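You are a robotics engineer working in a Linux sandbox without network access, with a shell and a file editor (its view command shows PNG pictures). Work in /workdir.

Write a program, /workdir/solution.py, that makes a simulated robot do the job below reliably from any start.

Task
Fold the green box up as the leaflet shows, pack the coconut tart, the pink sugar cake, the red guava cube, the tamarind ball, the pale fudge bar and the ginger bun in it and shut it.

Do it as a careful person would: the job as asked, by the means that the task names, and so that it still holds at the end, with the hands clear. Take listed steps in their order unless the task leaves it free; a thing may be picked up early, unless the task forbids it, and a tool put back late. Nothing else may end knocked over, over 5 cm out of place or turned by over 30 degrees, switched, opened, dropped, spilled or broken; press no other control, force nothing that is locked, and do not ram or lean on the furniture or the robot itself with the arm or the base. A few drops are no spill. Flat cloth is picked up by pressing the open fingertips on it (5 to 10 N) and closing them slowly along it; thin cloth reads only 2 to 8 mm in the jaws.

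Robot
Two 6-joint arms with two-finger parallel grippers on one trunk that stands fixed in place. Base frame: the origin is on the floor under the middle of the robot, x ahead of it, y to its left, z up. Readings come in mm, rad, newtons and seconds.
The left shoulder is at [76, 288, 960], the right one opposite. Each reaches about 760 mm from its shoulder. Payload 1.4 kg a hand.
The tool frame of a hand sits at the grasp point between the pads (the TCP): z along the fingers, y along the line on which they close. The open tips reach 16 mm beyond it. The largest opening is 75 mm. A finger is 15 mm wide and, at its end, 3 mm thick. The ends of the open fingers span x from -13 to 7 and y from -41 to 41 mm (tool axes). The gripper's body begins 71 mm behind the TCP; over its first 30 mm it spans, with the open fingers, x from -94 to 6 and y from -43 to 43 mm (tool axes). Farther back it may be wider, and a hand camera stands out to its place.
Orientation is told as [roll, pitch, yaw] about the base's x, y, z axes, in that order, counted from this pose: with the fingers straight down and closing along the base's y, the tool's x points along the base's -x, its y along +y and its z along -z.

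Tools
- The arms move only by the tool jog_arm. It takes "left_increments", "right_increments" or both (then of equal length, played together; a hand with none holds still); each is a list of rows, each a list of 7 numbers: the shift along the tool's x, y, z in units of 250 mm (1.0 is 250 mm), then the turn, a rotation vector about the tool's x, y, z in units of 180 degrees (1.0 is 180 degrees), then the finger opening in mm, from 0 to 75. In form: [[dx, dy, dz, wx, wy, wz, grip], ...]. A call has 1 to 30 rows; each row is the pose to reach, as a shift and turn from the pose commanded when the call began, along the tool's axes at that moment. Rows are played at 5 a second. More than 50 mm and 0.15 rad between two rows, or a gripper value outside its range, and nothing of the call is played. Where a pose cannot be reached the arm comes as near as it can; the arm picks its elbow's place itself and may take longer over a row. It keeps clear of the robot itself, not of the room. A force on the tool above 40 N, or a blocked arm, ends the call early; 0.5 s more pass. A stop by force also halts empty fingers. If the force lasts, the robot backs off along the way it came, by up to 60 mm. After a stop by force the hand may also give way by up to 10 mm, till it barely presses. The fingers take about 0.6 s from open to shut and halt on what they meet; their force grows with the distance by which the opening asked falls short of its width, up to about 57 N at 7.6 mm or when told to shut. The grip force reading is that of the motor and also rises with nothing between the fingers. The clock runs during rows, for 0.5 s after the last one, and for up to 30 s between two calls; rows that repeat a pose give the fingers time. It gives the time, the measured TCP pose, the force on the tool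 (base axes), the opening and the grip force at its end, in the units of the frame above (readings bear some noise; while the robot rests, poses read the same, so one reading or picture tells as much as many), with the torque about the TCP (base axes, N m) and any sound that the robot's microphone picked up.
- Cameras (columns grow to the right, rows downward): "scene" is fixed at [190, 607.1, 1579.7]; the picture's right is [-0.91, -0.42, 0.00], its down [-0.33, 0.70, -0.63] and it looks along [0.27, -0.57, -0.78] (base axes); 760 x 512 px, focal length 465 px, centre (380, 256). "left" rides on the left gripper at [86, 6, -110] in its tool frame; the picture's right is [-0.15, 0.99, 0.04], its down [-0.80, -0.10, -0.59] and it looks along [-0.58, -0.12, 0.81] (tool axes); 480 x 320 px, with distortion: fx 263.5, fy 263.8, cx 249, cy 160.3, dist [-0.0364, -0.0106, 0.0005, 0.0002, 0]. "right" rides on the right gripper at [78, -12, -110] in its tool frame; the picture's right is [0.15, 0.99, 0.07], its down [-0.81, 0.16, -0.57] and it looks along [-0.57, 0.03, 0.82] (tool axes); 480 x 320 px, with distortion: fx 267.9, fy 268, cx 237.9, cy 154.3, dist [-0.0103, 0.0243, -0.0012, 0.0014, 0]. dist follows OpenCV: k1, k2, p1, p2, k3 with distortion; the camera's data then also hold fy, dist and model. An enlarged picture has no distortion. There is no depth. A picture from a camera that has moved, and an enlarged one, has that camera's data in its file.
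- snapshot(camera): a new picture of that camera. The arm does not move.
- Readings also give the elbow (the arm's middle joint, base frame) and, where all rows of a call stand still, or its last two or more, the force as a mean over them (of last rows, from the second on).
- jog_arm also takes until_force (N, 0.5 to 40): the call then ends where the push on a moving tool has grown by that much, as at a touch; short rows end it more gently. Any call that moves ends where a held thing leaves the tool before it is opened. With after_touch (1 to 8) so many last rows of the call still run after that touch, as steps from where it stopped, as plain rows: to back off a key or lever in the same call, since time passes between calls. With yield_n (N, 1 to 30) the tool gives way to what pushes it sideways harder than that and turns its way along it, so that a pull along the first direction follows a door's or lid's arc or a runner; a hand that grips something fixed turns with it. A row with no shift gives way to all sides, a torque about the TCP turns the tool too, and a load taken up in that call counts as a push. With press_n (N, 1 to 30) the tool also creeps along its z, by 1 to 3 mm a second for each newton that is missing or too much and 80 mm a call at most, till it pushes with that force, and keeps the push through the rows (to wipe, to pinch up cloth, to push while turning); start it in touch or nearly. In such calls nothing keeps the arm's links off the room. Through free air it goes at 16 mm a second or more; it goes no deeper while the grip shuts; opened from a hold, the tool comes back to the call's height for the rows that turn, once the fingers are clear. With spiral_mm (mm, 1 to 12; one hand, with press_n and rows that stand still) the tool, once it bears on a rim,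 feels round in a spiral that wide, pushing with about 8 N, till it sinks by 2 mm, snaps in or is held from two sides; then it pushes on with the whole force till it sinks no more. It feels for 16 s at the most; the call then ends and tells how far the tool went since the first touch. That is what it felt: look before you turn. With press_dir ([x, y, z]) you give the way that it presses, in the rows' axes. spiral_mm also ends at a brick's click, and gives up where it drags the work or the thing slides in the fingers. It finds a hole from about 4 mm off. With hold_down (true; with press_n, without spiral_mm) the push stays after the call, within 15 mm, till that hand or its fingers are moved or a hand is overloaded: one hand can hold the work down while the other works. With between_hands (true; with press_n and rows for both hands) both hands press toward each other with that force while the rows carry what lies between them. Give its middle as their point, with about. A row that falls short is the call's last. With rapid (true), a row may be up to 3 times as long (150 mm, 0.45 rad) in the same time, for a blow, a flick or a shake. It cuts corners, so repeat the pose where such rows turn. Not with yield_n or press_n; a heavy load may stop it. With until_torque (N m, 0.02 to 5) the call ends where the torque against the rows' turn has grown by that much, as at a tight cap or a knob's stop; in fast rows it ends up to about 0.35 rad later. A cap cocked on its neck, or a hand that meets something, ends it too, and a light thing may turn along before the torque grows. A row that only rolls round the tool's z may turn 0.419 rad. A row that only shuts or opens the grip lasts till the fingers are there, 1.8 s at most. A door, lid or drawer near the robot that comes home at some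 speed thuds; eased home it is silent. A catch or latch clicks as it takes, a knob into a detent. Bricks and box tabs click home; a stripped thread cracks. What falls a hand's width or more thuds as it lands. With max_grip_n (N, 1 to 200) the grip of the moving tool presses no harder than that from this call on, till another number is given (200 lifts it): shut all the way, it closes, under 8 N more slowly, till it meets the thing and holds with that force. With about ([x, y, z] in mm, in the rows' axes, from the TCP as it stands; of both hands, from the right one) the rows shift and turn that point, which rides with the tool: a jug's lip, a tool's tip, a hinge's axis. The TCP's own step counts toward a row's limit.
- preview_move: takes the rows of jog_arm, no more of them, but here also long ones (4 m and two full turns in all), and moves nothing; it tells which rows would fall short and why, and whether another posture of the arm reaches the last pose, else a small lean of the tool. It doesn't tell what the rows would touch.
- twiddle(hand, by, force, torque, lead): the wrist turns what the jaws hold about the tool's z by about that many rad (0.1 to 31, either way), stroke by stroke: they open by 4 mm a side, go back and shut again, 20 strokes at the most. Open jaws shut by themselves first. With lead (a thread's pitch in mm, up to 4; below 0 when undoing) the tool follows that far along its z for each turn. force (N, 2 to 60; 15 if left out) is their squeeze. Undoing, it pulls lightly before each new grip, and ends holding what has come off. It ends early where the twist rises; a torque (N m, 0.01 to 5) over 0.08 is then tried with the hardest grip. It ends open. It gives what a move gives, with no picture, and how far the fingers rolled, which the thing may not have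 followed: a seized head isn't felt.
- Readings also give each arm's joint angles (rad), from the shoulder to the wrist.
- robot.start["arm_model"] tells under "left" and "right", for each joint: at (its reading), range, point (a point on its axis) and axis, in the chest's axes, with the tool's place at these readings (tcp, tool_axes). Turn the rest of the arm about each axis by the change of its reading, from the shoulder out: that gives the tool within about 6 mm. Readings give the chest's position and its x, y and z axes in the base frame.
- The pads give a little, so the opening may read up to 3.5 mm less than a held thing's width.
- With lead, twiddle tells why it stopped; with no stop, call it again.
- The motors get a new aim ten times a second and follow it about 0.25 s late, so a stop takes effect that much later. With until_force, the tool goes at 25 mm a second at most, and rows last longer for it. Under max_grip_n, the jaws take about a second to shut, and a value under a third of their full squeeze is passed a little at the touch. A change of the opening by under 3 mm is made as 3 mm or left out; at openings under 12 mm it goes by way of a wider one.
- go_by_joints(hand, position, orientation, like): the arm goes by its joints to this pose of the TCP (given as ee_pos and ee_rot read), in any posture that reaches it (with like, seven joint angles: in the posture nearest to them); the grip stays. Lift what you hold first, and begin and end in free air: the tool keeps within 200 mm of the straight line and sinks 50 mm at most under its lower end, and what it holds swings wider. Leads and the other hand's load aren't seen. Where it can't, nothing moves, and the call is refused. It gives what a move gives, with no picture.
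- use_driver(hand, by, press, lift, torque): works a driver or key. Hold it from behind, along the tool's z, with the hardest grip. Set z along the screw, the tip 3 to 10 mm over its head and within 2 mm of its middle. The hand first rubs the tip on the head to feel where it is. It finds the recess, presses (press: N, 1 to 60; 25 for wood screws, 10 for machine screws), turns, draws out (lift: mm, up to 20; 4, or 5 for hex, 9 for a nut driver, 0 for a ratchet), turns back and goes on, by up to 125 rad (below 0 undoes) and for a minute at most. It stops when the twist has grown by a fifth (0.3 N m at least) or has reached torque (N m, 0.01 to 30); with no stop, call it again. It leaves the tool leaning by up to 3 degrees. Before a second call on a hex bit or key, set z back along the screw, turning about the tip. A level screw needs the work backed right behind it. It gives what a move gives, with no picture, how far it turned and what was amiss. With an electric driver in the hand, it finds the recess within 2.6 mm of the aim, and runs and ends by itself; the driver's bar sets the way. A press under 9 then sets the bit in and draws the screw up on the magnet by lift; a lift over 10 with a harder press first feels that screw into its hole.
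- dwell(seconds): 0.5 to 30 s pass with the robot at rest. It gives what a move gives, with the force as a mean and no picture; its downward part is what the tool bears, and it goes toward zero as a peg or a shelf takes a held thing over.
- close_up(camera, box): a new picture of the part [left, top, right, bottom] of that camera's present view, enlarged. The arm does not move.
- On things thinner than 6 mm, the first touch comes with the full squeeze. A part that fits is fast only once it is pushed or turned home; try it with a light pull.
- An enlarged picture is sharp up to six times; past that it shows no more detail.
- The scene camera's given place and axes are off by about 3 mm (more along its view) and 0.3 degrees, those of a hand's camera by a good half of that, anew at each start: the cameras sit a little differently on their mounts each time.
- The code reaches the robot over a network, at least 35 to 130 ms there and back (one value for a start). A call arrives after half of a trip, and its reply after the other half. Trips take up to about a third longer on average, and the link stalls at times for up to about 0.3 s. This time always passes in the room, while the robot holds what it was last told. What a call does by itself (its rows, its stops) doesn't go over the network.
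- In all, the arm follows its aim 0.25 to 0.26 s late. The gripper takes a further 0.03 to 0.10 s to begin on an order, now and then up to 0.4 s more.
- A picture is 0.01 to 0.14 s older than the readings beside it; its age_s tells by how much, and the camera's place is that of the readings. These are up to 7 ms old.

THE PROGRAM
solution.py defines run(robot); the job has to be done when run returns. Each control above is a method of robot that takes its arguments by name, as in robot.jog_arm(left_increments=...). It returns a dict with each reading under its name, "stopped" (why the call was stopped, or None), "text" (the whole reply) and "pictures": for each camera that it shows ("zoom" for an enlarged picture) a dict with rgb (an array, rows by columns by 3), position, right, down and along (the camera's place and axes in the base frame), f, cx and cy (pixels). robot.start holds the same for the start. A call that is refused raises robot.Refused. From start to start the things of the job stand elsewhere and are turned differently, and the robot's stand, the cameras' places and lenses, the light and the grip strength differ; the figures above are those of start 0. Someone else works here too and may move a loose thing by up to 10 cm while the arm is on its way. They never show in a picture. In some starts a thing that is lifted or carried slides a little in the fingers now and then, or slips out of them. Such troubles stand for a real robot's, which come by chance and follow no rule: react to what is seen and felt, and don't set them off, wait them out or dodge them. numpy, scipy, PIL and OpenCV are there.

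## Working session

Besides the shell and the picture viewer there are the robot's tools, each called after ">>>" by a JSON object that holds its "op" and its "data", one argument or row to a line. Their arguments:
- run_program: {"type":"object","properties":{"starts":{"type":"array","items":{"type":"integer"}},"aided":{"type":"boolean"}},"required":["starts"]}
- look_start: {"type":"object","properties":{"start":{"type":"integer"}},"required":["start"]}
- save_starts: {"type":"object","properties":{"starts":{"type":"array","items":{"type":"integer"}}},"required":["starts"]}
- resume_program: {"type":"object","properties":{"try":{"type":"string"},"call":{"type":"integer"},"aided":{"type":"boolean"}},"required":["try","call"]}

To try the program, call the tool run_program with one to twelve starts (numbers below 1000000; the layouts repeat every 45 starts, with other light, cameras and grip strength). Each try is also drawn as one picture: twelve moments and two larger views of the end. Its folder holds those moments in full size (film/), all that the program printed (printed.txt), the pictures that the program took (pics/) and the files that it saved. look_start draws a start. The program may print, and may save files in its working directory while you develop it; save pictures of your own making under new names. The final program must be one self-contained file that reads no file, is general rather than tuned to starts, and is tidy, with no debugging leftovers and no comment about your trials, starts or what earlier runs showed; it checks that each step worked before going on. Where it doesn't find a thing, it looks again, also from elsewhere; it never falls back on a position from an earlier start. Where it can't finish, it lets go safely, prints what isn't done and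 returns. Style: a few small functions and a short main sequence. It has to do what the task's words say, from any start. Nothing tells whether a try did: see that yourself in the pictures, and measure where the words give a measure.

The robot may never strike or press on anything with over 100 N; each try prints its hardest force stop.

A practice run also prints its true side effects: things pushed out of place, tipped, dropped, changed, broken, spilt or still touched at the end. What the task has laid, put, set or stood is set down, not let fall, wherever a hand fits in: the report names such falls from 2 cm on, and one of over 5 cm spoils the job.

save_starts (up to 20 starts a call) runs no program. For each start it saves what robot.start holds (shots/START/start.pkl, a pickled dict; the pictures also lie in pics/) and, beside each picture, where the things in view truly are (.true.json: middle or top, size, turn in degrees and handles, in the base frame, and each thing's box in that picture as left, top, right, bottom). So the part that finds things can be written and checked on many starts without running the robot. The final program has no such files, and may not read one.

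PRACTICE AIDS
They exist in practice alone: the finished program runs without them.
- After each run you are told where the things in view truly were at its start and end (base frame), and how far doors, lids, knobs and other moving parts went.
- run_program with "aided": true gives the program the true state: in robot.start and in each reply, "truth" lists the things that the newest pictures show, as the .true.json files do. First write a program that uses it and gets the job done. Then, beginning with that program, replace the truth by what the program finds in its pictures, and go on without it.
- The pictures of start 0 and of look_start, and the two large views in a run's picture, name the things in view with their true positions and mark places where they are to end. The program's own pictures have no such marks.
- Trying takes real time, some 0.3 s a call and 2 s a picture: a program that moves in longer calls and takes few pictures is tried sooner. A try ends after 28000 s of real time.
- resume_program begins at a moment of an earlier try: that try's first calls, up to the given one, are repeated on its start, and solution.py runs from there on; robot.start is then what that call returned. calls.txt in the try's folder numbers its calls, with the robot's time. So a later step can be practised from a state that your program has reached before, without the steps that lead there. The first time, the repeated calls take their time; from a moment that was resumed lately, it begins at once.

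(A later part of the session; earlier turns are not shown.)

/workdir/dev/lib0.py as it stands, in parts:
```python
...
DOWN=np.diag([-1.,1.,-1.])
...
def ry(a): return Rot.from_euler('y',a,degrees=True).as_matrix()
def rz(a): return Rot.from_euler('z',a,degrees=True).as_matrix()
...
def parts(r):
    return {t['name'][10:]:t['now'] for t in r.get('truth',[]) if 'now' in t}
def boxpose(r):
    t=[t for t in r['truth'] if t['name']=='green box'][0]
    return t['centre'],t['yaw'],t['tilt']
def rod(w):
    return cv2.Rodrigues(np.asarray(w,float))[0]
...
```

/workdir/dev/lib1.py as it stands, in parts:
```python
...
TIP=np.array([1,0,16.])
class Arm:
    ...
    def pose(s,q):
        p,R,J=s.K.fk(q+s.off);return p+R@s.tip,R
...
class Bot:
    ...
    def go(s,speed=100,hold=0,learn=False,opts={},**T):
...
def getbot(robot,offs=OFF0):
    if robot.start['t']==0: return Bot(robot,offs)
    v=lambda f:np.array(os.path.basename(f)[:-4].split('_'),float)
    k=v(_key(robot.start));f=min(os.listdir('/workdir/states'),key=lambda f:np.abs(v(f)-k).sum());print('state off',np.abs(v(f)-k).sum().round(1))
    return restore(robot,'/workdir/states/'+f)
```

>>> {"op": "resume_program", "data": {
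  "try": "026_start0",
  "call": 33,
  "aided": true
}}

```text
start 0: the program crashed; ended at 84 s after 18 calls; force stops 0; side effects: none; picture: runs/028_start0/film.png
truly, at the start (base frame, mm): green box middle [428.0, 93.0, 738.0], turned 19.0 degrees; coconut tart middle [664.0, -187.0, 751.0], turned -24.0 degrees; green box inside top [427.0, 95.0, 739.0], turned 19.0 degrees; pink sugar cake middle [620.0, -255.0, 752.0], turned -53.0 degrees; red guava cube middle [514.0, -202.0, 752.0], turned 165.0 degrees; tamarind ball middle [566.0, -325.0, 753.0], turned 88.0 degrees; pale fudge bar middle [590.0, -146.0, 750.0], turned -166.0 degrees; ginger bun middle [499.0, -278.0, 752.0], turned 173.0 degrees; green box left side middle [307.0, 51.0, 738.0], turned to 0.0 degrees (shut 90.0, open 0.0); green box left back ear middle [273.0, 149.0, 738.0], turned to 0.0 degrees (shut 90.0, open 0.0); green box left front ear middle [341.0, -48.0, 738.0], turned to 0.0 degrees (shut 90.0, open 0.0); green box back wall middle [394.0, 191.0, 738.0], turned to -0.0 degrees (shut 90.0, open 0.0); green box front wall middle [462.0, -4.0, 738.0], turned to -0.0 degrees (shut 90.0, open 0.0); green box wall top middle [470.0, -28.0, 738.0], turned to -0.0 degrees (shut 90.0, open 0.0); green box left lid wing middle [249.0, 248.0, 738.0], turned to 0.0 degrees (shut 90.0, open 0.0); green box inner wall middle [478.0, -51.0, 738.0], turned to 0.0 degrees (shut 90.0, open 0.0)
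truly, at the end (base frame, mm): green box middle [470.0, 111.0, 738.0], turned 18.0 degrees; coconut tart middle [664.0, -187.0, 751.0], turned -24.0 degrees; green box inside top [470.0, 112.0, 739.0], turned 18.0 degrees; pink sugar cake middle [620.0, -255.0, 752.0], turned -53.0 degrees; red guava cube middle [514.0, -202.0, 752.0], turned 165.0 degrees; tamarind ball middle [566.0, -325.0, 753.0], turned 88.0 degrees; pale fudge bar middle [590.0, -146.0, 750.0], turned -166.0 degrees; ginger bun middle [499.0, -278.0, 752.0], turned 173.0 degrees; green box left side middle [351.0, 72.0, 749.0], turned to 30.6 degrees (shut 90.0, open 0.0); green box left back ear middle [320.0, 170.0, 749.0], turned to -0.0 degrees (shut 90.0, open 0.0); green box left front ear middle [383.0, -28.0, 749.0], turned to -0.0 degrees (shut 90.0, open 0.0); green box back wall middle [439.0, 209.0, 738.0], turned to -0.0 degrees (shut 90.0, open 0.0); green box front wall middle [502.0, 12.0, 738.0], turned to 0.0 degrees (shut 90.0, open 0.0); green box wall top middle [509.0, -12.0, 738.0], turned to -0.0 degrees (shut 90.0, open 0.0); green box left lid wing middle [296.0, 269.0, 738.0], turned to 0.3 degrees (shut 90.0, open 0.0); green box inner wall middle [517.0, -35.0, 738.0], turned to -0.0 degrees (shut 90.0, open 0.0)
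truly, parts that move: green box left side turns from 90 (shut) to 0 (open) degrees: 0 at the start, 0 to 84.1 on the way, 30.6 at the end; green box left back ear turns from 90 (shut) to 0 (open) degrees: 0 at the start, 0 to 0 on the way, -0 at the end; green box left front ear turns from 90 (shut) to 0 (open) degrees: 0 at the start, 0 to 0 on the way, -0 at the end; green box back wall turns from 90 (shut) to 0 (open) degrees: -0 at the start, -0 to -0 on the way, -0 at the end; green box front wall turns from 90 (shut) to 0 (open) degrees: -0 at the start, -0 to 0.1 on the way, 0 at the end; green box wall top turns from 90 (shut) to 0 (open) degrees: -0 at the start, -0 to -0 on the way, -0 at the end; green box left lid wing turns from 90 (shut) to 0 (open) degrees: 0 at the start, 0 to 0.3 on the way, 0.3 at the end; green box inner wall turns from 90 (shut) to 0 (open) degrees: 0 at the start, 0 to 0 on the way, -0 at the end
state off 0.2
70 [-114.6    3.2   29.8] 20.9 [-2.7 -1.3 -0.3] 2.0 68.0 [ 3.2 -0.   1.7] 0
free [-127.    -0.6   18.4] 39.4 [-0.7  1.5  3.6] 49.5 28.3 [13.6 -0.5  1.7] 0
90 [-94.3   1.3  34.8] 3.3 [-2.6  5.   5.5] 2.0 84.1 [15.8 -0.2  1.7] 0
free [-126.7   -1.8   19. ] 39.7 [0.1 0.1 3.2] 51.0 40.8 [25.3 -0.3  1.7] 0
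110 [-95.7   2.5  21.7] -19.6 [-6.5  7.9  2.1] 0.0 30.6 [27.8  0.9  1.7] 0
free [-128.8   -1.9   18.9] 39.6 [-0.1 -0.4  2.2] 51.5 30.6 [27.8  0.9  1.7] 0
Traceback (most recent call last):
  File "solution.py", line 18, in run
    b.go(left=[P(al-10,27,0),P(al,27,0)],speed=40,hold=2);st(al)
    ~~~~^^^^^^^^^^^^^^^^^^^^^^^^^^^^^^^^^^^^^^^^^^^^^^^^^
  File "/workdir/dev/lib1.py", line 73, in _go2
    r=_go(s,*a,**k);sc=s.scene;s.scene={k:v for k,v in sc.items() if k!='rgb'};s.save(_key(r));return r
  File "/workdir/dev/lib1.py", line 40, in go
    rows[h].append(s.A[h].row(c[0]+t*(w[0]-c[0]),rod(t*logR(w[1]@c[1].T))@c[1],c[2]+t*(w[2]-c[2]),c[3]+t*(w[3]-c[3])))
                   ~~~~~~~~~~^^^^^^^^^^^^^^^^^^^^^^^^^^^^^^^^^^^^^^^^^^^^^^^^^^^^^^^^^^^^^^^^^^^^^^^^^^^^^^^^^^^^^^^^
  File "/workdir/dev/lib1.py", line 17, in row
    q=s.ik(p,R,s.qd);s.dir=np.clip(s.dir+(q-s.qd)/.002,-1,1);s.qd=q
  File "/workdir/dev/lib1.py", line 14, in ik
    if e>1: raise Exception(('IK short',s.h,p,round(e,1),list(q.round(2))))
            ^^^^^^^^^^^^^^^^^^^^^^^^^^^^^^^^^^^^^^^^^^^^^^^^^^^^^^^^^^^^^^^
Exception: ('IK short', 'left', array([359.8,  71.8, 757. ]), np.float64(11.3), [np.float64(0.5), np.float64(1.33), np.float64(0.72), np.float64(1.54), np.float64(1.07), np.float64(-0.87)])
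```

```bash
cd /workdir; cat > solution.py <<'E'
import sys,os
sys.path.insert(0,'/workdir/dev')
from lib1 import *
def run(robot):
    b=getbot(robot)
    B=rz(19.1);O=np.array([444,101,736.3])
    W=lambda x,y,z:O+B@np.array([x,y,z])
    a=b.A['left']
    def st(tag):
        r=robot.snapshot(camera='left');c,y,t=boxpose(r)
        p,R=a.pose(a.q)
        print(tag,B.T@(p-O),round(np.degrees(np.arcsin(R[2,1])),1),B.T@b.last['left_force'],b.last['left_gripper_width'],parts(r).get('left side'),(B.T@(c-O)),t)
        return c,y
    s=-1
    T=lambda t:B@ry(-s*t)@rz(-90)@DOWN
    P=lambda al,r,g:(W(-106.5-r*np.cos(np.radians(al)),0,r*np.sin(np.radians(al))),T(al-90),g,[0,0,-2*(g==0)])
    O[:]+=[-50,30,8]
    b.go(left=[P(60,29,0)],speed=40);O[2]-=8
    b.go(left=[P(75,29,0),P(90,29,0)],speed=40,hold=2);st(90)
    robot.dwell(seconds=30);st('30s')
    b.go(left=P(90,29,75),speed=40,hold=2)
    b.go(left=(W(-130,0,25),T(-35),75),speed=60,hold=2);c,y=st('free');O[:2]=c[:2];B=rz(y)
    robot.dwell(seconds=10);st('10s')
    b.go(left=[(W(-124,0,16),T(-35),30),(W(-119,0,12),T(-35),0)],speed=30,hold=4);st('pinch')
    b.go(left=[P(75,24,0),P(90,24,0),P(105,24,0),P(120,24,0),P(130,24,0)],speed=40,hold=2);st(130)
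    b.go(left=P(130,24,75),speed=40,hold=2)
    b.go(left=(W(-110,0,60),T(0),75),speed=60,hold=2);c,y=st('free');O[:2]=c[:2];B=rz(y)
E
```

```text
(no output)
```

>>> {"op": "resume_program", "data": {
  "try": "026_start0",
  "call": 33,
  "aided": true
}}

```text
start 0: the program ran to its end; ended at 117 s after 17 calls; force stops 0; side effects: none; picture: runs/029_start0/film.png
truly, at the start (base frame, mm): green box middle [428.0, 93.0, 738.0], turned 19.0 degrees; coconut tart middle [664.0, -187.0, 751.0], turned -24.0 degrees; green box inside top [427.0, 95.0, 739.0], turned 19.0 degrees; pink sugar cake middle [620.0, -255.0, 752.0], turned -53.0 degrees; red guava cube middle [514.0, -202.0, 752.0], turned 165.0 degrees; tamarind ball middle [566.0, -325.0, 753.0], turned 88.0 degrees; pale fudge bar middle [590.0, -146.0, 750.0], turned -166.0 degrees; ginger bun middle [499.0, -278.0, 752.0], turned 173.0 degrees; green box left side middle [307.0, 51.0, 738.0], turned to 0.0 degrees (shut 90.0, open 0.0); green box left back ear middle [273.0, 149.0, 738.0], turned to 0.0 degrees (shut 90.0, open 0.0); green box left front ear middle [341.0, -48.0, 738.0], turned to 0.0 degrees (shut 90.0, open 0.0); green box back wall middle [394.0, 191.0, 738.0], turned to -0.0 degrees (shut 90.0, open 0.0); green box front wall middle [462.0, -4.0, 738.0], turned to -0.0 degrees (shut 90.0, open 0.0); green box wall top middle [470.0, -28.0, 738.0], turned to -0.0 degrees (shut 90.0, open 0.0); green box left lid wing middle [249.0, 248.0, 738.0], turned to 0.0 degrees (shut 90.0, open 0.0); green box inner wall middle [478.0, -51.0, 738.0], turned to 0.0 degrees (shut 90.0, open 0.0)
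truly, at the end (base frame, mm): green box middle [440.0, 154.0, 738.0], turned 22.0 degrees; coconut tart middle [664.0, -187.0, 751.0], turned -24.0 degrees; green box inside top [439.0, 156.0, 739.0], turned 22.0 degrees; pink sugar cake middle [620.0, -255.0, 752.0], turned -53.0 degrees; red guava cube middle [514.0, -202.0, 752.0], turned 165.0 degrees; tamarind ball middle [566.0, -325.0, 753.0], turned 88.0 degrees; pale fudge bar middle [590.0, -146.0, 750.0], turned -166.0 degrees; ginger bun middle [499.0, -278.0, 752.0], turned 173.0 degrees; green box left side middle [333.0, 111.0, 757.0], turned to 64.1 degrees (shut 90.0, open 0.0); green box left back ear middle [294.0, 206.0, 757.0], turned to 0.0 degrees (shut 90.0, open 0.0); green box left front ear middle [372.0, 13.0, 757.0], turned to -0.0 degrees (shut 90.0, open 0.0); green box front wall middle [479.0, 58.0, 738.0], turned to 0.1 degrees (shut 90.0, open 0.0); green box back wall middle [401.0, 250.0, 738.0], turned to -0.0 degrees (shut 90.0, open 0.0); green box wall top middle [488.0, 35.0, 738.0], turned to -0.0 degrees (shut 90.0, open 0.0); green box left lid wing middle [254.0, 299.0, 738.0], turned to 0.0 degrees (shut 90.0, open 0.0); green box inner wall middle [497.0, 13.0, 738.0], turned to -0.0 degrees (shut 90.0, open 0.0)
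truly, parts that move: green box left side turns from 90 (shut) to 0 (open) degrees: 0 at the start, 0 to 127.4 on the way, 64.1 at the end; green box left back ear turns from 90 (shut) to 0 (open) degrees: 0 at the start, 0 to 0 on the way, 0 at the end; green box left front ear turns from 90 (shut) to 0 (open) degrees: 0 at the start, 0 to 0 on the way, -0 at the end; green box back wall turns from 90 (shut) to 0 (open) degrees: -0 at the start, -0 to 0.1 on the way, -0 at the end; green box front wall turns from 90 (shut) to 0 (open) degrees: -0 at the start, -0 to 0.2 on the way, 0.1 at the end; green box wall top turns from 90 (shut) to 0 (open) degrees: -0 at the start, -0 to -0 on the way, -0 at the end; green box left lid wing turns from 90 (shut) to 0 (open) degrees: 0 at the start, 0 to 0 on the way, 0 at the end; green box inner wall turns from 90 (shut) to 0 (open) degrees: 0 at the start, 0 to 0 on the way, -0 at the end
state off 0.2
90 [-101.4    1.3   31.3] 1.9 [-2.6  3.   3.3] 2.0 87.1 [ 7.3 -0.4  1.7] 0
30s [-101.4    1.3   31.3] 1.9 [-2.6  3.   3.3] 2.0 87.7 [ 7.3 -0.4  1.7] 0
free [-134.1    1.3   22.9] 34.2 [ 0.6 -0.6  3.4] 75.0 50.8 [21.8  2.   1.7] 0
10s [-155.9    4.5   22.9] 34.2 [ 0.6 -0.7  3.4] 75.0 50.8 [0.  0.  1.7] 0
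pinch [-118.1   -2.7   16.3] 36.1 [-4.3  2.6  5.8] 2.0 53.4 [0.  0.  1.7] 0
130 [-85.    0.5  15.8] -38.4 [-6.1  5.3  2.4] 2.2 127.4 [10.8  0.2  1.7] 0
free [-110.2   -0.2   60.6] -0.0 [ 4.3 -5.9 -2.3] 74.6 64.1 [29.3  3.8  1.7] 0
```

```bash
cd /workdir; tail -2 runs/029_start0/calls.txt; cat > solution.py <<'E'
import sys,os
sys.path.insert(0,'/workdir/dev')
from lib1 import *
def run(robot):
    b=getbot(robot)
    B=rz(22);O=np.array([440,154,736.3])
    W=lambda x,y,z:O+B@np.array([x,y,z])
    a=b.A['left']
    def st(tag):
        r=robot.snapshot(camera='left');c,y,t=boxpose(r)
        p,R=a.pose(a.q)
        print(tag,B.T@(p-O),round(np.degrees(np.arcsin(R[2,1])),1),B.T@b.last['left_force'],b.last['left_gripper_width'],parts(r).get('left side'),(B.T@(c-O)),t)
        return c,y
    s=-1
    T=lambda t:B@ry(-s*t)@rz(-90)@DOWN
    P=lambda al,r,g:(W(-106.5-r*np.cos(np.radians(al)),0,r*np.sin(np.radians(al))),T(al-90),g,[0,0,-2*(g==0)])
    al0=64
    for al,dw in((130,5),(130,20),(148,1),(148,15)):
        b.go(left=[P(al0,55,30),P(al0,24,30),P(al0,24,0)],speed=40,hold=4)
        b.go(left=[P(x,24,0) for x in np.linspace(al0,al,6)],speed=50,hold=2);robot.dwell(seconds=dw);st((al,dw))
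        b.go(left=P(al,24,50),speed=40,hold=2)
        b.go(left=[P(110,30,50),P(90,30,60),P(90,60,60)],speed=60,hold=2);c,y=st('free');O[:2]=c[:2];B=rz(y)
        al0=75
E
```

```text
49 116.9 s jog_arm
50 116.9 s snapshot
```

>>> {"op": "resume_program", "data": {
  "try": "029_start0",
  "call": 49,
  "aided": true
}}

```text
start 0: the program crashed; ended at 173 s after 15 calls; force stops 0; side effects: sweet box left side is still touched; picture: runs/030_start0/film.png
truly, at the start (base frame, mm): green box middle [428.0, 93.0, 738.0], turned 19.0 degrees; coconut tart middle [664.0, -187.0, 751.0], turned -24.0 degrees; green box inside top [427.0, 95.0, 739.0], turned 19.0 degrees; pink sugar cake middle [620.0, -255.0, 752.0], turned -53.0 degrees; red guava cube middle [514.0, -202.0, 752.0], turned 165.0 degrees; tamarind ball middle [566.0, -325.0, 753.0], turned 88.0 degrees; pale fudge bar middle [590.0, -146.0, 750.0], turned -166.0 degrees; ginger bun middle [499.0, -278.0, 752.0], turned 173.0 degrees; green box left side middle [307.0, 51.0, 738.0], turned to 0.0 degrees (shut 90.0, open 0.0); green box left back ear middle [273.0, 149.0, 738.0], turned to 0.0 degrees (shut 90.0, open 0.0); green box left front ear middle [341.0, -48.0, 738.0], turned to 0.0 degrees (shut 90.0, open 0.0); green box back wall middle [394.0, 191.0, 738.0], turned to -0.0 degrees (shut 90.0, open 0.0); green box front wall middle [462.0, -4.0, 738.0], turned to -0.0 degrees (shut 90.0, open 0.0); green box wall top middle [470.0, -28.0, 738.0], turned to -0.0 degrees (shut 90.0, open 0.0); green box left lid wing middle [249.0, 248.0, 738.0], turned to 0.0 degrees (shut 90.0, open 0.0); green box inner wall middle [478.0, -51.0, 738.0], turned to 0.0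 degrees (shut 90.0, open 0.0)
truly, at the end (base frame, mm): green box middle [447.0, 158.0, 738.0], turned 22.0 degrees; coconut tart middle [664.0, -187.0, 751.0], turned -24.0 degrees; green box inside top [446.0, 159.0, 739.0], turned 22.0 degrees; pink sugar cake middle [620.0, -255.0, 752.0], turned -53.0 degrees; red guava cube middle [514.0, -202.0, 752.0], turned 165.0 degrees; tamarind ball middle [566.0, -325.0, 753.0], turned 88.0 degrees; pale fudge bar middle [590.0, -146.0, 750.0], turned -166.0 degrees; ginger bun middle [499.0, -278.0, 752.0], turned 173.0 degrees; green box left side middle [343.0, 116.0, 759.0], turned to 75.0 degrees (shut 90.0, open 0.0); green box left back ear middle [305.0, 212.0, 759.0], turned to 0.0 degrees (shut 90.0, open 0.0); green box left front ear middle [381.0, 18.0, 759.0], turned to -0.3 degrees (shut 90.0, open 0.0); green box back wall middle [409.0, 254.0, 738.0], turned to 0.0 degrees (shut 90.0, open 0.0); green box front wall middle [485.0, 61.0, 738.0], turned to 0.5 degrees (shut 90.0, open 0.0); green box wall top middle [494.0, 38.0, 738.0], turned to -0.0 degrees (shut 90.0, open 0.0); green box inner wall middle [503.0, 16.0, 738.0], turned to -0.0 degrees (shut 90.0, open 0.0); green box left lid wing middle [262.0, 304.0, 738.0], turned to 0.0 degrees (shut 90.0, open 0.0)
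truly, parts that move: green box left side turns from 90 (shut) to 0 (open) degrees: 0 at the start, 0 to 129.2 on the way, 75 at the end; green box left back ear turns from 90 (shut) to 0 (open) degrees: 0 at the start, 0 to 0 on the way, 0 at the end; green box left front ear turns from 90 (shut) to 0 (open) degrees: 0 at the start, -0.3 to 0 on the way, -0.3 at the end; green box back wall turns from 90 (shut) to 0 (open) degrees: -0 at the start, -0 to 0.1 on the way, 0 at the end; green box front wall turns from 90 (shut) to 0 (open) degrees: -0 at the start, -0 to 0.5 on the way, 0.5 at the end; green box wall top turns from 90 (shut) to 0 (open) degrees: -0 at the start, -0 to -0 on the way, -0 at the end; green box left lid wing turns from 90 (shut) to 0 (open) degrees: 0 at the start, 0 to 0 on the way, 0 at the end; green box inner wall turns from 90 (shut) to 0 (open) degrees: 0 at the start, 0 to 0 on the way, -0 at the end
state off 0.4
(130, 5) [-89.3   1.1  17.8] -39.5 [-8.7  6.1  3. ] 2.2 128.7 [ 3.3 -2.4  1.7] 0
free [-107.1    0.6   60.8] 0.2 [ 0.8 -0.2 -3.2] 60.1 75.1 [ 5.  -0.9  1.7] 0
(130, 20) [-91.7   1.1  16.4] -40.0 [-9.6  6.6  2.1] 2.2 129.2 [ 1.9 -0.7  1.7] 0
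free [-106.8   -1.6   60.3] 0.2 [ 0.5  0.4 -3.2] 60.3 76.7 [3.9 1.7 1.7] 0
Traceback (most recent call last):
  File "solution.py", line 20, in run
    b.go(left=[P(x,24,0) for x in np.linspace(al0,al,6)],speed=50,hold=2);robot.dwell(seconds=dw);st((al,dw))
    ~~~~^^^^^^^^^^^^^^^^^^^^^^^^^^^^^^^^^^^^^^^^^^^^^^^^^^^^^^^^^^^^^^^^^
  File "/workdir/dev/lib1.py", line 73, in _go2
    r=_go(s,*a,**k);sc=s.scene;s.scene={k:v for k,v in sc.items() if k!='rgb'};s.save(_key(r));return r
  File "/workdir/dev/lib1.py", line 40, in go
    rows[h].append(s.A[h].row(c[0]+t*(w[0]-c[0]),rod(t*logR(w[1]@c[1].T))@c[1],c[2]+t*(w[2]-c[2]),c[3]+t*(w[3]-c[3])))
                   ~~~~~~~~~~^^^^^^^^^^^^^^^^^^^^^^^^^^^^^^^^^^^^^^^^^^^^^^^^^^^^^^^^^^^^^^^^^^^^^^^^^^^^^^^^^^^^^^^^
  File "/workdir/dev/lib1.py", line 17, in row
    q=s.ik(p,R,s.qd);s.dir=np.clip(s.dir+(q-s.qd)/.002,-1,1);s.qd=q
  File "/workdir/dev/lib1.py", line 14, in ik
    if e>1: raise Exception(('IK short',s.h,p,round(e,1),list(q.round(2))))
            ^^^^^^^^^^^^^^^^^^^^^^^^^^^^^^^^^^^^^^^^^^^^^^^^^^^^^^^^^^^^^^^
Exception: ('IK short', 'left', array([364.5, 124.3, 753.7]), np.float64(10.6), [np.float64(0.37), np.float64(1.3), np.float64(0.86), np.float64(1.54), np.float64(1.08), np.float64(-0.97)])
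```

```bash
cd /workdir; cat > solution.py <<'E'
import sys,os
sys.path.insert(0,'/workdir/dev')
from lib1 import *
def run(robot):
    b=getbot(robot)
    B=rz(22);O=np.array([440,154,736.3])
    W=lambda x,y,z:O+B@np.array([x,y,z])
    a=b.A['left']
    def st(tag):
        r=robot.snapshot(camera='left');c,y,t=boxpose(r)
        p,R=a.pose(a.q)
        print(tag,B.T@(p-O),round(np.degrees(np.arcsin(R[2,1])),1),B.T@b.last['left_force'],b.last['left_gripper_width'],b.last['left_grasp_force'],parts(r).get('left side'),(B.T@(c-O)),t)
        return c,y
    s=-1
    T=lambda t:B@ry(-s*t)@rz(-90)@DOWN
    t=33;d=B@[s*np.cos(np.radians(t)),0,np.sin(np.radians(t))];I=W(s*(106.5-50),0,4);F=[0,0,-20]
    b.go(left=[(I+d*37+[0,0,50]+d*15,T(t),75),(I+d*37+B@[-15,0,6],T(t),75),(I+d*37+[0,0,4],T(t),75)],speed=60)
    b.go(left=(I+d*37,T(t),75,F),speed=20,hold=3);st('down')
    for w in(62,52,44,36,28,22,16,12):
        b.go(left=(I+d*w/2,T(t),w,F),speed=15,hold=2);st(w)
    robot.dwell(seconds=8);st('dwell')
    b.go(left=(I+d*37,T(t),75,F),speed=30)
    b.go(left=(I+d*37+[0,0,60],T(10),75));st('free')
E
```

```text
(no output)
```

>>> {"op": "resume_program", "data": {
  "try": "029_start0",
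  "call": 49,
  "aided": true
}}

```text
start 0: the program ran to its end; ended at 146 s after 24 calls; force stops 0; side effects: none; picture: runs/031_start0/film.png
truly, at the start (base frame, mm): green box middle [428.0, 93.0, 738.0], turned 19.0 degrees; coconut tart middle [664.0, -187.0, 751.0], turned -24.0 degrees; green box inside top [427.0, 95.0, 739.0], turned 19.0 degrees; pink sugar cake middle [620.0, -255.0, 752.0], turned -53.0 degrees; red guava cube middle [514.0, -202.0, 752.0], turned 165.0 degrees; tamarind ball middle [566.0, -325.0, 753.0], turned 88.0 degrees; pale fudge bar middle [590.0, -146.0, 750.0], turned -166.0 degrees; ginger bun middle [499.0, -278.0, 752.0], turned 173.0 degrees; green box left side middle [307.0, 51.0, 738.0], turned to 0.0 degrees (shut 90.0, open 0.0); green box left back ear middle [273.0, 149.0, 738.0], turned to 0.0 degrees (shut 90.0, open 0.0); green box left front ear middle [341.0, -48.0, 738.0], turned to 0.0 degrees (shut 90.0, open 0.0); green box back wall middle [394.0, 191.0, 738.0], turned to -0.0 degrees (shut 90.0, open 0.0); green box front wall middle [462.0, -4.0, 738.0], turned to -0.0 degrees (shut 90.0, open 0.0); green box wall top middle [470.0, -28.0, 738.0], turned to -0.0 degrees (shut 90.0, open 0.0); green box left lid wing middle [249.0, 248.0, 738.0], turned to 0.0 degrees (shut 90.0, open 0.0); green box inner wall middle [478.0, -51.0, 738.0], turned to 0.0 degrees (shut 90.0, open 0.0)
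truly, at the end (base frame, mm): green box middle [433.0, 155.0, 738.0], turned 21.0 degrees; coconut tart middle [664.0, -187.0, 751.0], turned -24.0 degrees; green box inside top [433.0, 156.0, 739.0], turned 21.0 degrees; pink sugar cake middle [620.0, -255.0, 752.0], turned -53.0 degrees; red guava cube middle [514.0, -202.0, 752.0], turned 165.0 degrees; tamarind ball middle [566.0, -325.0, 753.0], turned 88.0 degrees; pale fudge bar middle [590.0, -146.0, 750.0], turned -166.0 degrees; ginger bun middle [499.0, -278.0, 752.0], turned 173.0 degrees; green box left side middle [324.0, 112.0, 757.0], turned to 61.5 degrees (shut 90.0, open 0.0); green box left front ear middle [363.0, 14.0, 757.0], turned to -0.0 degrees (shut 90.0, open 0.0); green box left back ear middle [287.0, 208.0, 757.0], turned to 0.0 degrees (shut 90.0, open 0.0); green box front wall middle [471.0, 58.0, 738.0], turned to 0.1 degrees (shut 90.0, open 0.0); green box back wall middle [396.0, 251.0, 738.0], turned to -0.0 degrees (shut 90.0, open 0.0); green box wall top middle [480.0, 35.0, 738.0], turned to -0.0 degrees (shut 90.0, open 0.0); green box inner wall middle [489.0, 12.0, 738.0], turned to -0.0 degrees (shut 90.0, open 0.0); green box right side middle [553.0, 201.0, 738.0], turned to 0.8 degrees (shut 90.0, open 0.0)
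truly, parts that move: green box left side turns from 90 (shut) to 0 (open) degrees: 0 at the start, 0 to 64.1 on the way, 61.5 at the end; green box left back ear turns from 90 (shut) to 0 (open) degrees: 0 at the start, 0 to 0 on the way, 0 at the end; green box left front ear turns from 90 (shut) to 0 (open) degrees: 0 at the start, 0 to 0 on the way, -0 at the end; green box back wall turns from 90 (shut) to 0 (open) degrees: -0 at the start, -0 to -0 on the way, -0 at the end; green box front wall turns from 90 (shut) to 0 (open) degrees: -0 at the start, -0 to 0.1 on the way, 0.1 at the end; green box wall top turns from 90 (shut) to 0 (open) degrees: -0 at the start, -0 to -0 on the way, -0 at the end; green box left lid wing turns from 90 (shut) to 0 (open) degrees: 0 at the start, 0 to 0 on the way, 0 at the end; green box inner wall turns from 90 (shut) to 0 (open) degrees: 0 at the start, 0 to 0 on the way, -0 at the end
state off 0.4
down [-84.2   3.5  19.3] -32.5 [-2.8  0.5 18.4] 73.7 0.1 64.1 [0.  0.  1.7] 0
62 [-80.2   4.7  15.9] -32.7 [-4.2  0.2 17.4] 61.6 0.0 64.1 [-0.9  0.4  1.7] 0
52 [-77.5   5.   13.1] -32.6 [-4.3  0.6 16.5] 51.5 0.0 64.0 [-1.9  0.7  1.7] 0
44 [-74.9   5.4  11.3] -32.7 [-2.5 -0.6 15.7] 43.1 0.0 64.0 [-2.8  1.1  1.7] 0
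36 [-73.3   5.7   9.7] -33.3 [-3.8 -0.2 16.8] 35.6 0.1 64.0 [-3.7  1.5  1.7] 0
28 [-71.    6.    6.9] -33.6 [-4.8  0.1 17.4] 27.1 0.0 64.0 [-4.6  1.9  1.7] 0
22 [-69.2   6.2   5.8] -34.0 [-5.3 -0.6 16.9] 21.8 0.0 64.0 [-4.6  1.9  1.7] 0
16 [-67.9   6.5   3.7] -34.0 [-4.4  0.3 17.3] 15.2 0.0 64.0 [-5.6  2.2  1.7] 0
12 [-66.9   7.1   2.8] -34.3 [-3.9 -0.3 15.3] 11.4 0.1 64.0 [-5.6  2.2  1.7] 0
dwell [-66.9   7.1   2.8] -34.3 [-3.9 -0.3 15.3] 11.4 0.1 64.0 [-5.6  2.2  1.7] 0
free [-86.6  -2.2  84.7] -10.0 [ 4.5 -5.7 -1. ] 75.0 0.0 61.5 [-6.1  3.5  1.7] 0
```

```bash
cd /workdir; python3 - <<'E'
s=open('solution.py').read()
s=s[:s.index('    t=33')]+'''    F=[0,0,-22]
    def pose(al,d,r=34,up=0,F=F):
        E=r*np.array([np.cos(np.radians(al)),np.sin(np.radians(al))])+[0,1.5];I=np.array([-d,4]);m=(E+I)/2;v=E-I
        return (W(s*(106.5+m[0]),0,m[1]+up),T(np.degrees(np.arctan2(v[1],v[0]))),min(75,np.linalg.norm(v)),F)
    b.go(left=[pose(35,45,up=40,F=[0,0,0]),pose(35,45,up=5,F=[0,0,0])],speed=60)
    b.go(left=pose(35,45),speed=20,hold=3);st('down')
    for al in(60,75,90,105,120,135,150,160,170):
        b.go(left=pose(al,47 if al<130 else 50),speed=15,hold=2);st(al)
    robot.dwell(seconds=8);st('dwell')
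    b.go(left=[pose(140,50),pose(110,50),pose(80,50),pose(60,50)],speed=30)
    b.go(left=pose(50,50,up=60,F=[0,0,0]));st('free')
'''
open('solution.py','w').write(s)
E
```

```text
(no output)
```

>>> {"op": "resume_program", "data": {
  "try": "029_start0",
  "call": 49,
  "aided": true
}}

```text
start 0: the program crashed; ended at 128 s after 11 calls; force stops 0; side effects: sweet box is still touched; sweet box left side is still touched; picture: runs/032_start0/film.png
truly, at the start (base frame, mm): green box middle [428.0, 93.0, 738.0], turned 19.0 degrees; coconut tart middle [664.0, -187.0, 751.0], turned -24.0 degrees; green box inside top [427.0, 95.0, 739.0], turned 19.0 degrees; pink sugar cake middle [620.0, -255.0, 752.0], turned -53.0 degrees; red guava cube middle [514.0, -202.0, 752.0], turned 165.0 degrees; tamarind ball middle [566.0, -325.0, 753.0], turned 88.0 degrees; pale fudge bar middle [590.0, -146.0, 750.0], turned -166.0 degrees; ginger bun middle [499.0, -278.0, 752.0], turned 173.0 degrees; green box left side middle [307.0, 51.0, 738.0], turned to 0.0 degrees (shut 90.0, open 0.0); green box left back ear middle [273.0, 149.0, 738.0], turned to 0.0 degrees (shut 90.0, open 0.0); green box left front ear middle [341.0, -48.0, 738.0], turned to 0.0 degrees (shut 90.0, open 0.0); green box back wall middle [394.0, 191.0, 738.0], turned to -0.0 degrees (shut 90.0, open 0.0); green box front wall middle [462.0, -4.0, 738.0], turned to -0.0 degrees (shut 90.0, open 0.0); green box wall top middle [470.0, -28.0, 738.0], turned to -0.0 degrees (shut 90.0, open 0.0); green box left lid wing middle [249.0, 248.0, 738.0], turned to 0.0 degrees (shut 90.0, open 0.0); green box inner wall middle [478.0, -51.0, 738.0], turned to 0.0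 degrees (shut 90.0, open 0.0)
truly, at the end (base frame, mm): green box middle [440.0, 154.0, 738.0], turned 22.0 degrees; coconut tart middle [664.0, -187.0, 751.0], turned -24.0 degrees; green box inside top [439.0, 156.0, 739.0], turned 22.0 degrees; pink sugar cake middle [620.0, -255.0, 752.0], turned -53.0 degrees; red guava cube middle [514.0, -202.0, 752.0], turned 165.0 degrees; tamarind ball middle [566.0, -325.0, 753.0], turned 88.0 degrees; pale fudge bar middle [590.0, -146.0, 750.0], turned -166.0 degrees; ginger bun middle [499.0, -278.0, 752.0], turned 173.0 degrees; green box left side middle [346.0, 117.0, 759.0], turned to 104.5 degrees (shut 90.0, open 0.0); green box left back ear middle [308.0, 212.0, 759.0], turned to 0.0 degrees (shut 90.0, open 0.0); green box left front ear middle [385.0, 19.0, 759.0], turned to -0.0 degrees (shut 90.0, open 0.0); green box back wall middle [401.0, 250.0, 738.0], turned to 0.0 degrees (shut 90.0, open 0.0); green box front wall middle [478.0, 59.0, 738.0], turned to 0.1 degrees (shut 90.0, open 0.0); green box wall top middle [488.0, 35.0, 738.0], turned to -0.0 degrees (shut 90.0, open 0.0); green box inner wall middle [497.0, 13.0, 738.0], turned to -0.0 degrees (shut 90.0, open 0.0); green box right side middle [559.0, 202.0, 738.0], turned to 0.8 degrees (shut 90.0, open 0.0)
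truly, parts that move: green box left side turns from 90 (shut) to 0 (open) degrees: 0 at the start, 0 to 104.5 on the way, 104.5 at the end; green box left back ear turns from 90 (shut) to 0 (open) degrees: 0 at the start, 0 to 0 on the way, 0 at the end; green box left front ear turns from 90 (shut) to 0 (open) degrees: 0 at the start, 0 to 0 on the way, -0 at the end; green box back wall turns from 90 (shut) to 0 (open) degrees: -0 at the start, -0 to 0.1 on the way, 0 at the end; green box front wall turns from 90 (shut) to 0 (open) degrees: -0 at the start, -0 to 0.1 on the way, 0.1 at the end; green box wall top turns from 90 (shut) to 0 (open) degrees: -0 at the start, -0 to -0 on the way, -0 at the end; green box left lid wing turns from 90 (shut) to 0 (open) degrees: 0 at the start, 0 to 0 on the way, 0 at the end; green box inner wall turns from 90 (shut) to 0 (open) degrees: 0 at the start, 0 to 0 on the way, -0 at the end
state off 0.4
down [-97.8   4.2   6.8] -13.1 [-0.7 -1.5 22.6] 73.9 0.1 64.1 [0.  0.  1.7] 0
60 [-93.5   4.4  12.9] -22.7 [-4.5  0.1 19.5] 70.4 0.0 71.0 [0.  0.  1.7] 0
75 [-89.8   5.2  15. ] -28.9 [-3.8  0.5 18.1] 63.4 0.0 83.0 [0.  0.  1.7] 0
90 [-86.6   6.4  15.1] -34.7 [-3.2  0.1 17.8] 56.3 0.0 94.2 [0.  0.  1.7] 0
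105 [-84.2   6.9  15. ] -39.7 [-3.5 -0.  17.8] 48.2 0.1 104.5 [0.  0.  1.7] 0
Traceback (most recent call last):
  File "solution.py", line 23, in run
    b.go(left=pose(al,47 if al<130 else 50),speed=15,hold=2);st(al)
    ~~~~^^^^^^^^^^^^^^^^^^^^^^^^^^^^^^^^^^^^^^^^^^^^^^^^^^^^
  File "/workdir/dev/lib1.py", line 73, in _go2
    r=_go(s,*a,**k);sc=s.scene;s.scene={k:v for k,v in sc.items() if k!='rgb'};s.save(_key(r));return r
  File "/workdir/dev/lib1.py", line 40, in go
    rows[h].append(s.A[h].row(c[0]+t*(w[0]-c[0]),rod(t*logR(w[1]@c[1].T))@c[1],c[2]+t*(w[2]-c[2]),c[3]+t*(w[3]-c[3])))
                   ~~~~~~~~~~^^^^^^^^^^^^^^^^^^^^^^^^^^^^^^^^^^^^^^^^^^^^^^^^^^^^^^^^^^^^^^^^^^^^^^^^^^^^^^^^^^^^^^^^
  File "/workdir/dev/lib1.py", line 17, in row
    q=s.ik(p,R,s.qd);s.dir=np.clip(s.dir+(q-s.qd)/.002,-1,1);s.qd=q
  File "/workdir/dev/lib1.py", line 14, in ik
    if e>1: raise Exception(('IK short',s.h,p,round(e,1),list(q.round(2))))
            ^^^^^^^^^^^^^^^^^^^^^^^^^^^^^^^^^^^^^^^^^^^^^^^^^^^^^^^^^^^^^^^
Exception: ('IK short', 'left', array([369.7, 125.6, 754.3]), np.float64(1.6), [np.float64(0.37), np.float64(1.26), np.float64(0.9), np.float64(1.54), np.float64(1.11), np.float64(-0.95)])
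```

```bash
cd /workdir/dev; cat top.py; python3 top.py; python3 -c "
import cv2;print(cv2.imread('/tmp/m.png').shape)"
```

```text
from u import *
ims=[]
for i in range(20):
    c=load(f'/workdir/shots/{i}/pics/000_scene.png')
    T={t['name']:t for t in json.load(open(f'/workdir/shots/{i}/pics/000_scene.true.json'))['things']}
    z=T['green box']['foot_top_z'][0]
    s=3.5
    Y,X=np.meshgrid(np.arange(700,-650,-s),np.arange(900,0,-s))
    im=mosaic([c],np.stack([X,Y,X*0+z],-1)).copy()
    f=lambda x,y:(int((700-y)/s),int((900-x)/s))
    for y in(300,-300): cv2.circle(im,f(60,y),int(500/s),(255,255,0),1)
    for x in range(100,900,100):
        for y in range(-600,700,100): cv2.circle(im,f(x,y),2 if (x,y)==(400,0) else 0,(255,0,0),2 if y==0 else 1)
    cv2.putText(im,str(i),(5,20),0,.7,(255,0,0),2)
    ims.append(im)
save('/tmp/m.png',np.vstack([np.hstack(ims[k*5:k*5+5]) for k in range(4)]))
(1032, 1930, 3)
```

View /tmp/m.png

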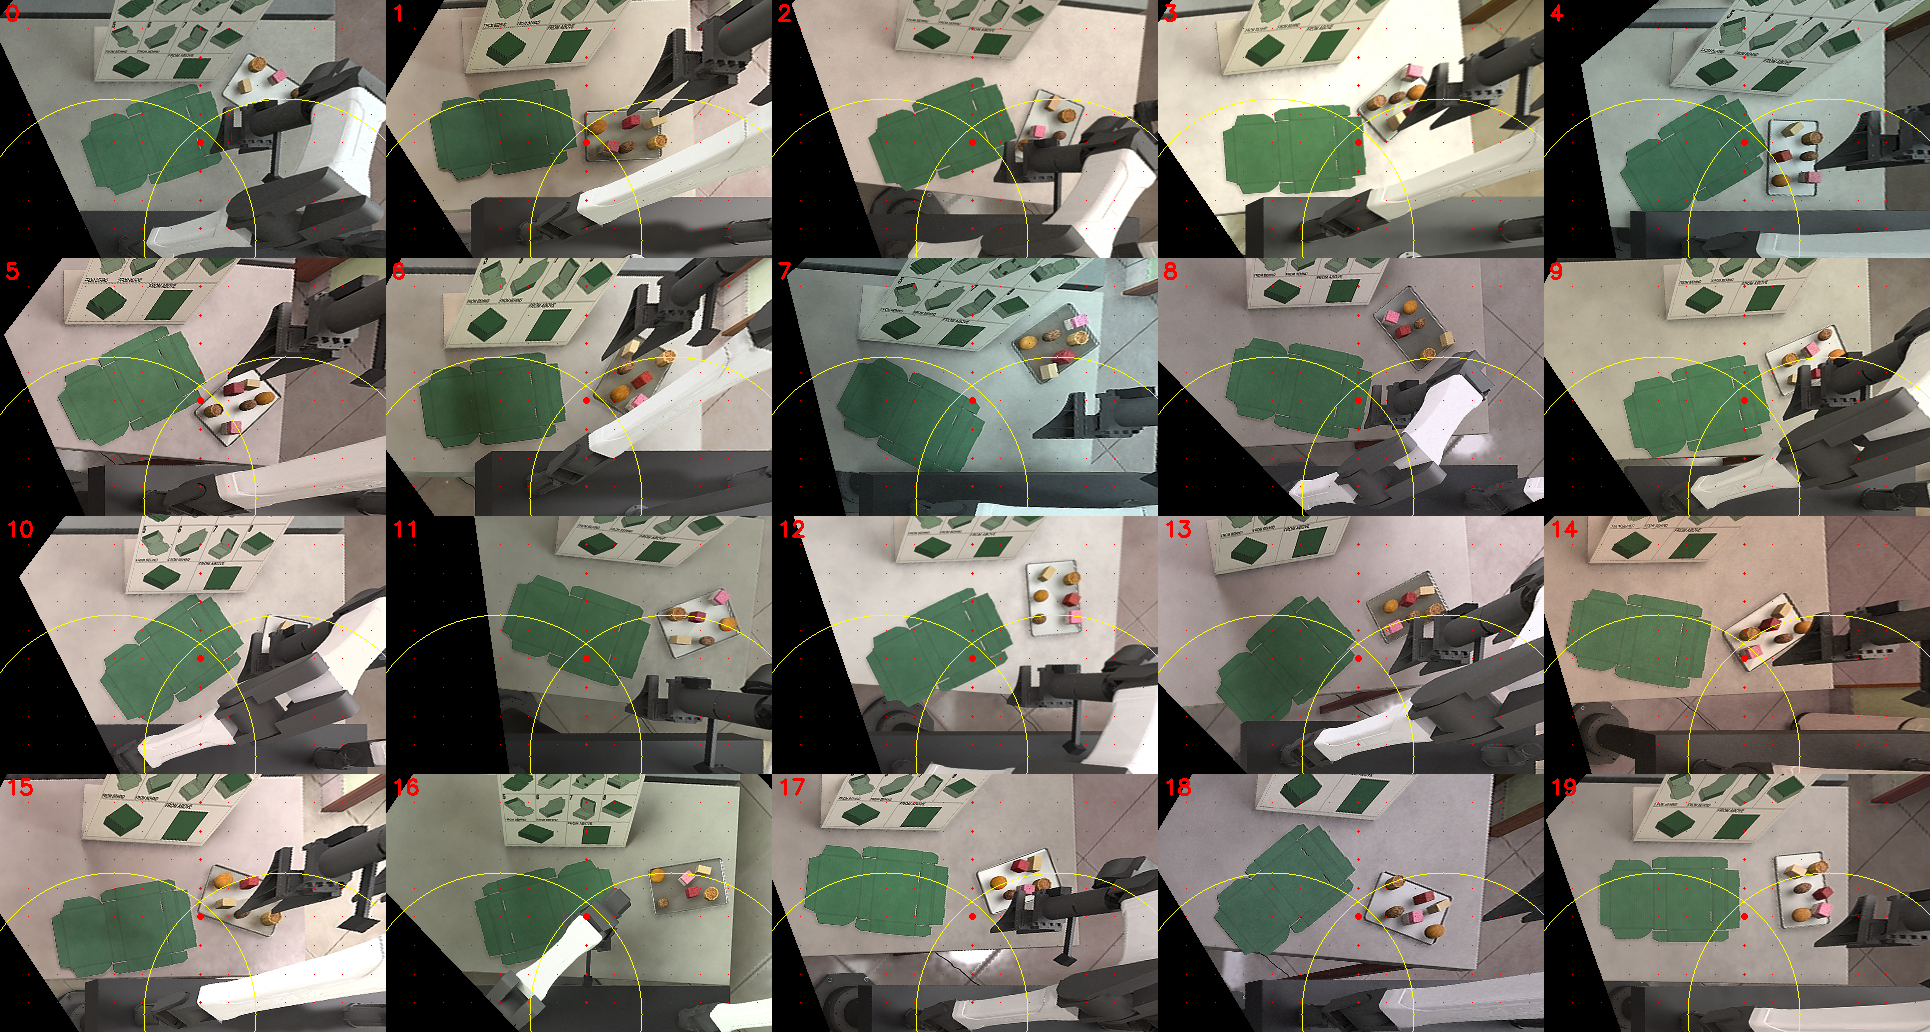

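```bash
cd /workdir; cat > dev/ex.py <<'E'
from lib1 import *
cs=lambda a:np.array([np.cos(np.radians(a)),np.sin(np.radians(a))])
class X:
    def __init__(s,robot):
        s.r=robot;s.b=getbot(robot);s.O=np.array([0,0,736.3]);s.B=np.eye(3);s.loc()
    def loc(s):
        c,y,t=boxpose(s.r.snapshot(camera='scene'));s.O[:2]=c[:2];s.B=rz(y);s.yaw=y
    def W(s,*p): return s.O+s.B@np.array(p,float)
    def st(s,tag,*names,h='left',cam=None):
        r=s.r.snapshot(camera=cam or h);b=s.b;a=b.A[h];p,R=a.pose(a.q);B=s.B
        try:c,y,t=boxpose(r)
        except: c,y,t=s.O,None,None
        print(tag,B.T@(p-s.O),B.T@b.last[h+'_force'],b.last[h+'_gripper_width'],b.last[h+'_grasp_force'],[parts(r).get(n) for n in names],(B.T@(c-s.O)).round(),y,t)
    def drag(s,C,yaw,P=8):
        b=s.b;R=s.B@rz(-90)@DOWN;b.A['left'].tip=TIP.copy();g=np.array([0,60,3.])
        b.go(left=[(s.W(0,60,70),R,75),(s.W(0,60,12),R)],learn=True,speed=150)
        B=rz(yaw);p=np.array([*C,s.O[2]])+B@g
        b.go(left=[(s.W(*g),R,75,[0,0,-2]),(s.W(*g),R,75,[0,0,-P])],speed=25,hold=1)
        b.go(left=(p,B@rz(-90)@DOWN,75,[0,0,-P]),speed=60,hold=1)
        b.go(left=(p+[0,0,60],));s.loc();print('dragged',s.O,s.yaw)
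    def frame(s,sd):
        "hinge frame of side sd: columns out, along, up"
        s.H=s.W(sd*106.5,0,0);s.out=s.B@[sd,0,0];s.R0=s.B@rz(-90)@DOWN
    def T(s,t): return rod(np.cross(s.out,[0,0,1])*np.radians(t))@s.R0
    def pt(s,v): return s.H+s.out*v[0]+np.array([0,0,v[1]])
    def I(s,a,t,w,P=0,z=3): return (s.pt(np.array([-a,z])+cs(t)*w/2),s.T(t),w,[0,0,-P])
    def P(s,al,r,g,P=0,z=0): return (s.pt(r*cs(al)+[0,z]),s.T(al-90),g,[0,0,-P])
    def stroke(s,al0,a1,t1,P=22,dw=5,L=42.5,name=(),speed=30):
        b=s.b;E=L*cs(al0);a0=73-E[0]-2;t0=-5 if al0<3 else -2
        b.go(left=[s.I(a0-2,t0,75,z=E[1]+25),s.I(a0-2,t0,75,z=14)],learn=True)
        b.go(left=[s.I(a0-2,t0,75,2,z=6 if al0<3 else 3),s.I(a0-2,t0,75,P/2,z=4),s.I(a0-2,t0,69,P)],speed=25,hold=1)
        be=np.arcsin((E[1]+a1*cs(t1)[1])/L);w1=L*np.cos(be)+a1*cs(t1)[0]-3*cs(t1)[1]-1.5
        b.go(left=[s.I(*v,P) for v in np.linspace([a0-2,t0,69],[a1,t1,w1],5)[1:]],speed=speed,hold=dw*5);s.st(('stroke',round(np.degrees(be)+t1)),*name)
        b.go(left=[s.I(a1,t1,w1+15,P/2),s.I(a1,t1,w1+15,z=15),s.I(25,0,75,z=50)]);s.st('free',*name)
E
cat > solution.py <<'E'
import sys,os
sys.path.insert(0,'/workdir/dev')
from ex import *
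def run(robot):
    x=X(robot);b=x.b
    x.drag((400,260),0)
    for sd,n in((-1,['left side']),(1,['right side'])):
        x.frame(sd)
        x.stroke(0,12,11,name=n)
        x.stroke(9,10,35,name=n)
        x.loc();x.frame(sd)
        b.go(left=[x.I(8,-20,50,z=50),x.I(8,-20,50,z=21)],speed=60)
        b.go(left=[x.I(-22,-20,20,z=14),x.I(-25,-20,0,z=24)],speed=20,hold=4);x.st('pinch',*n)
        b.go(left=[x.P(90,26,0),x.P(105,26,0,2),x.P(122,26,0,2)],speed=50,hold=30);x.st('over',*n)
        b.go(left=[x.P(122,26,40),x.P(90,30,60),x.P(90,70,60)],speed=80);x.st('free',*n);x.loc()
E
```

```text
(no output)
```

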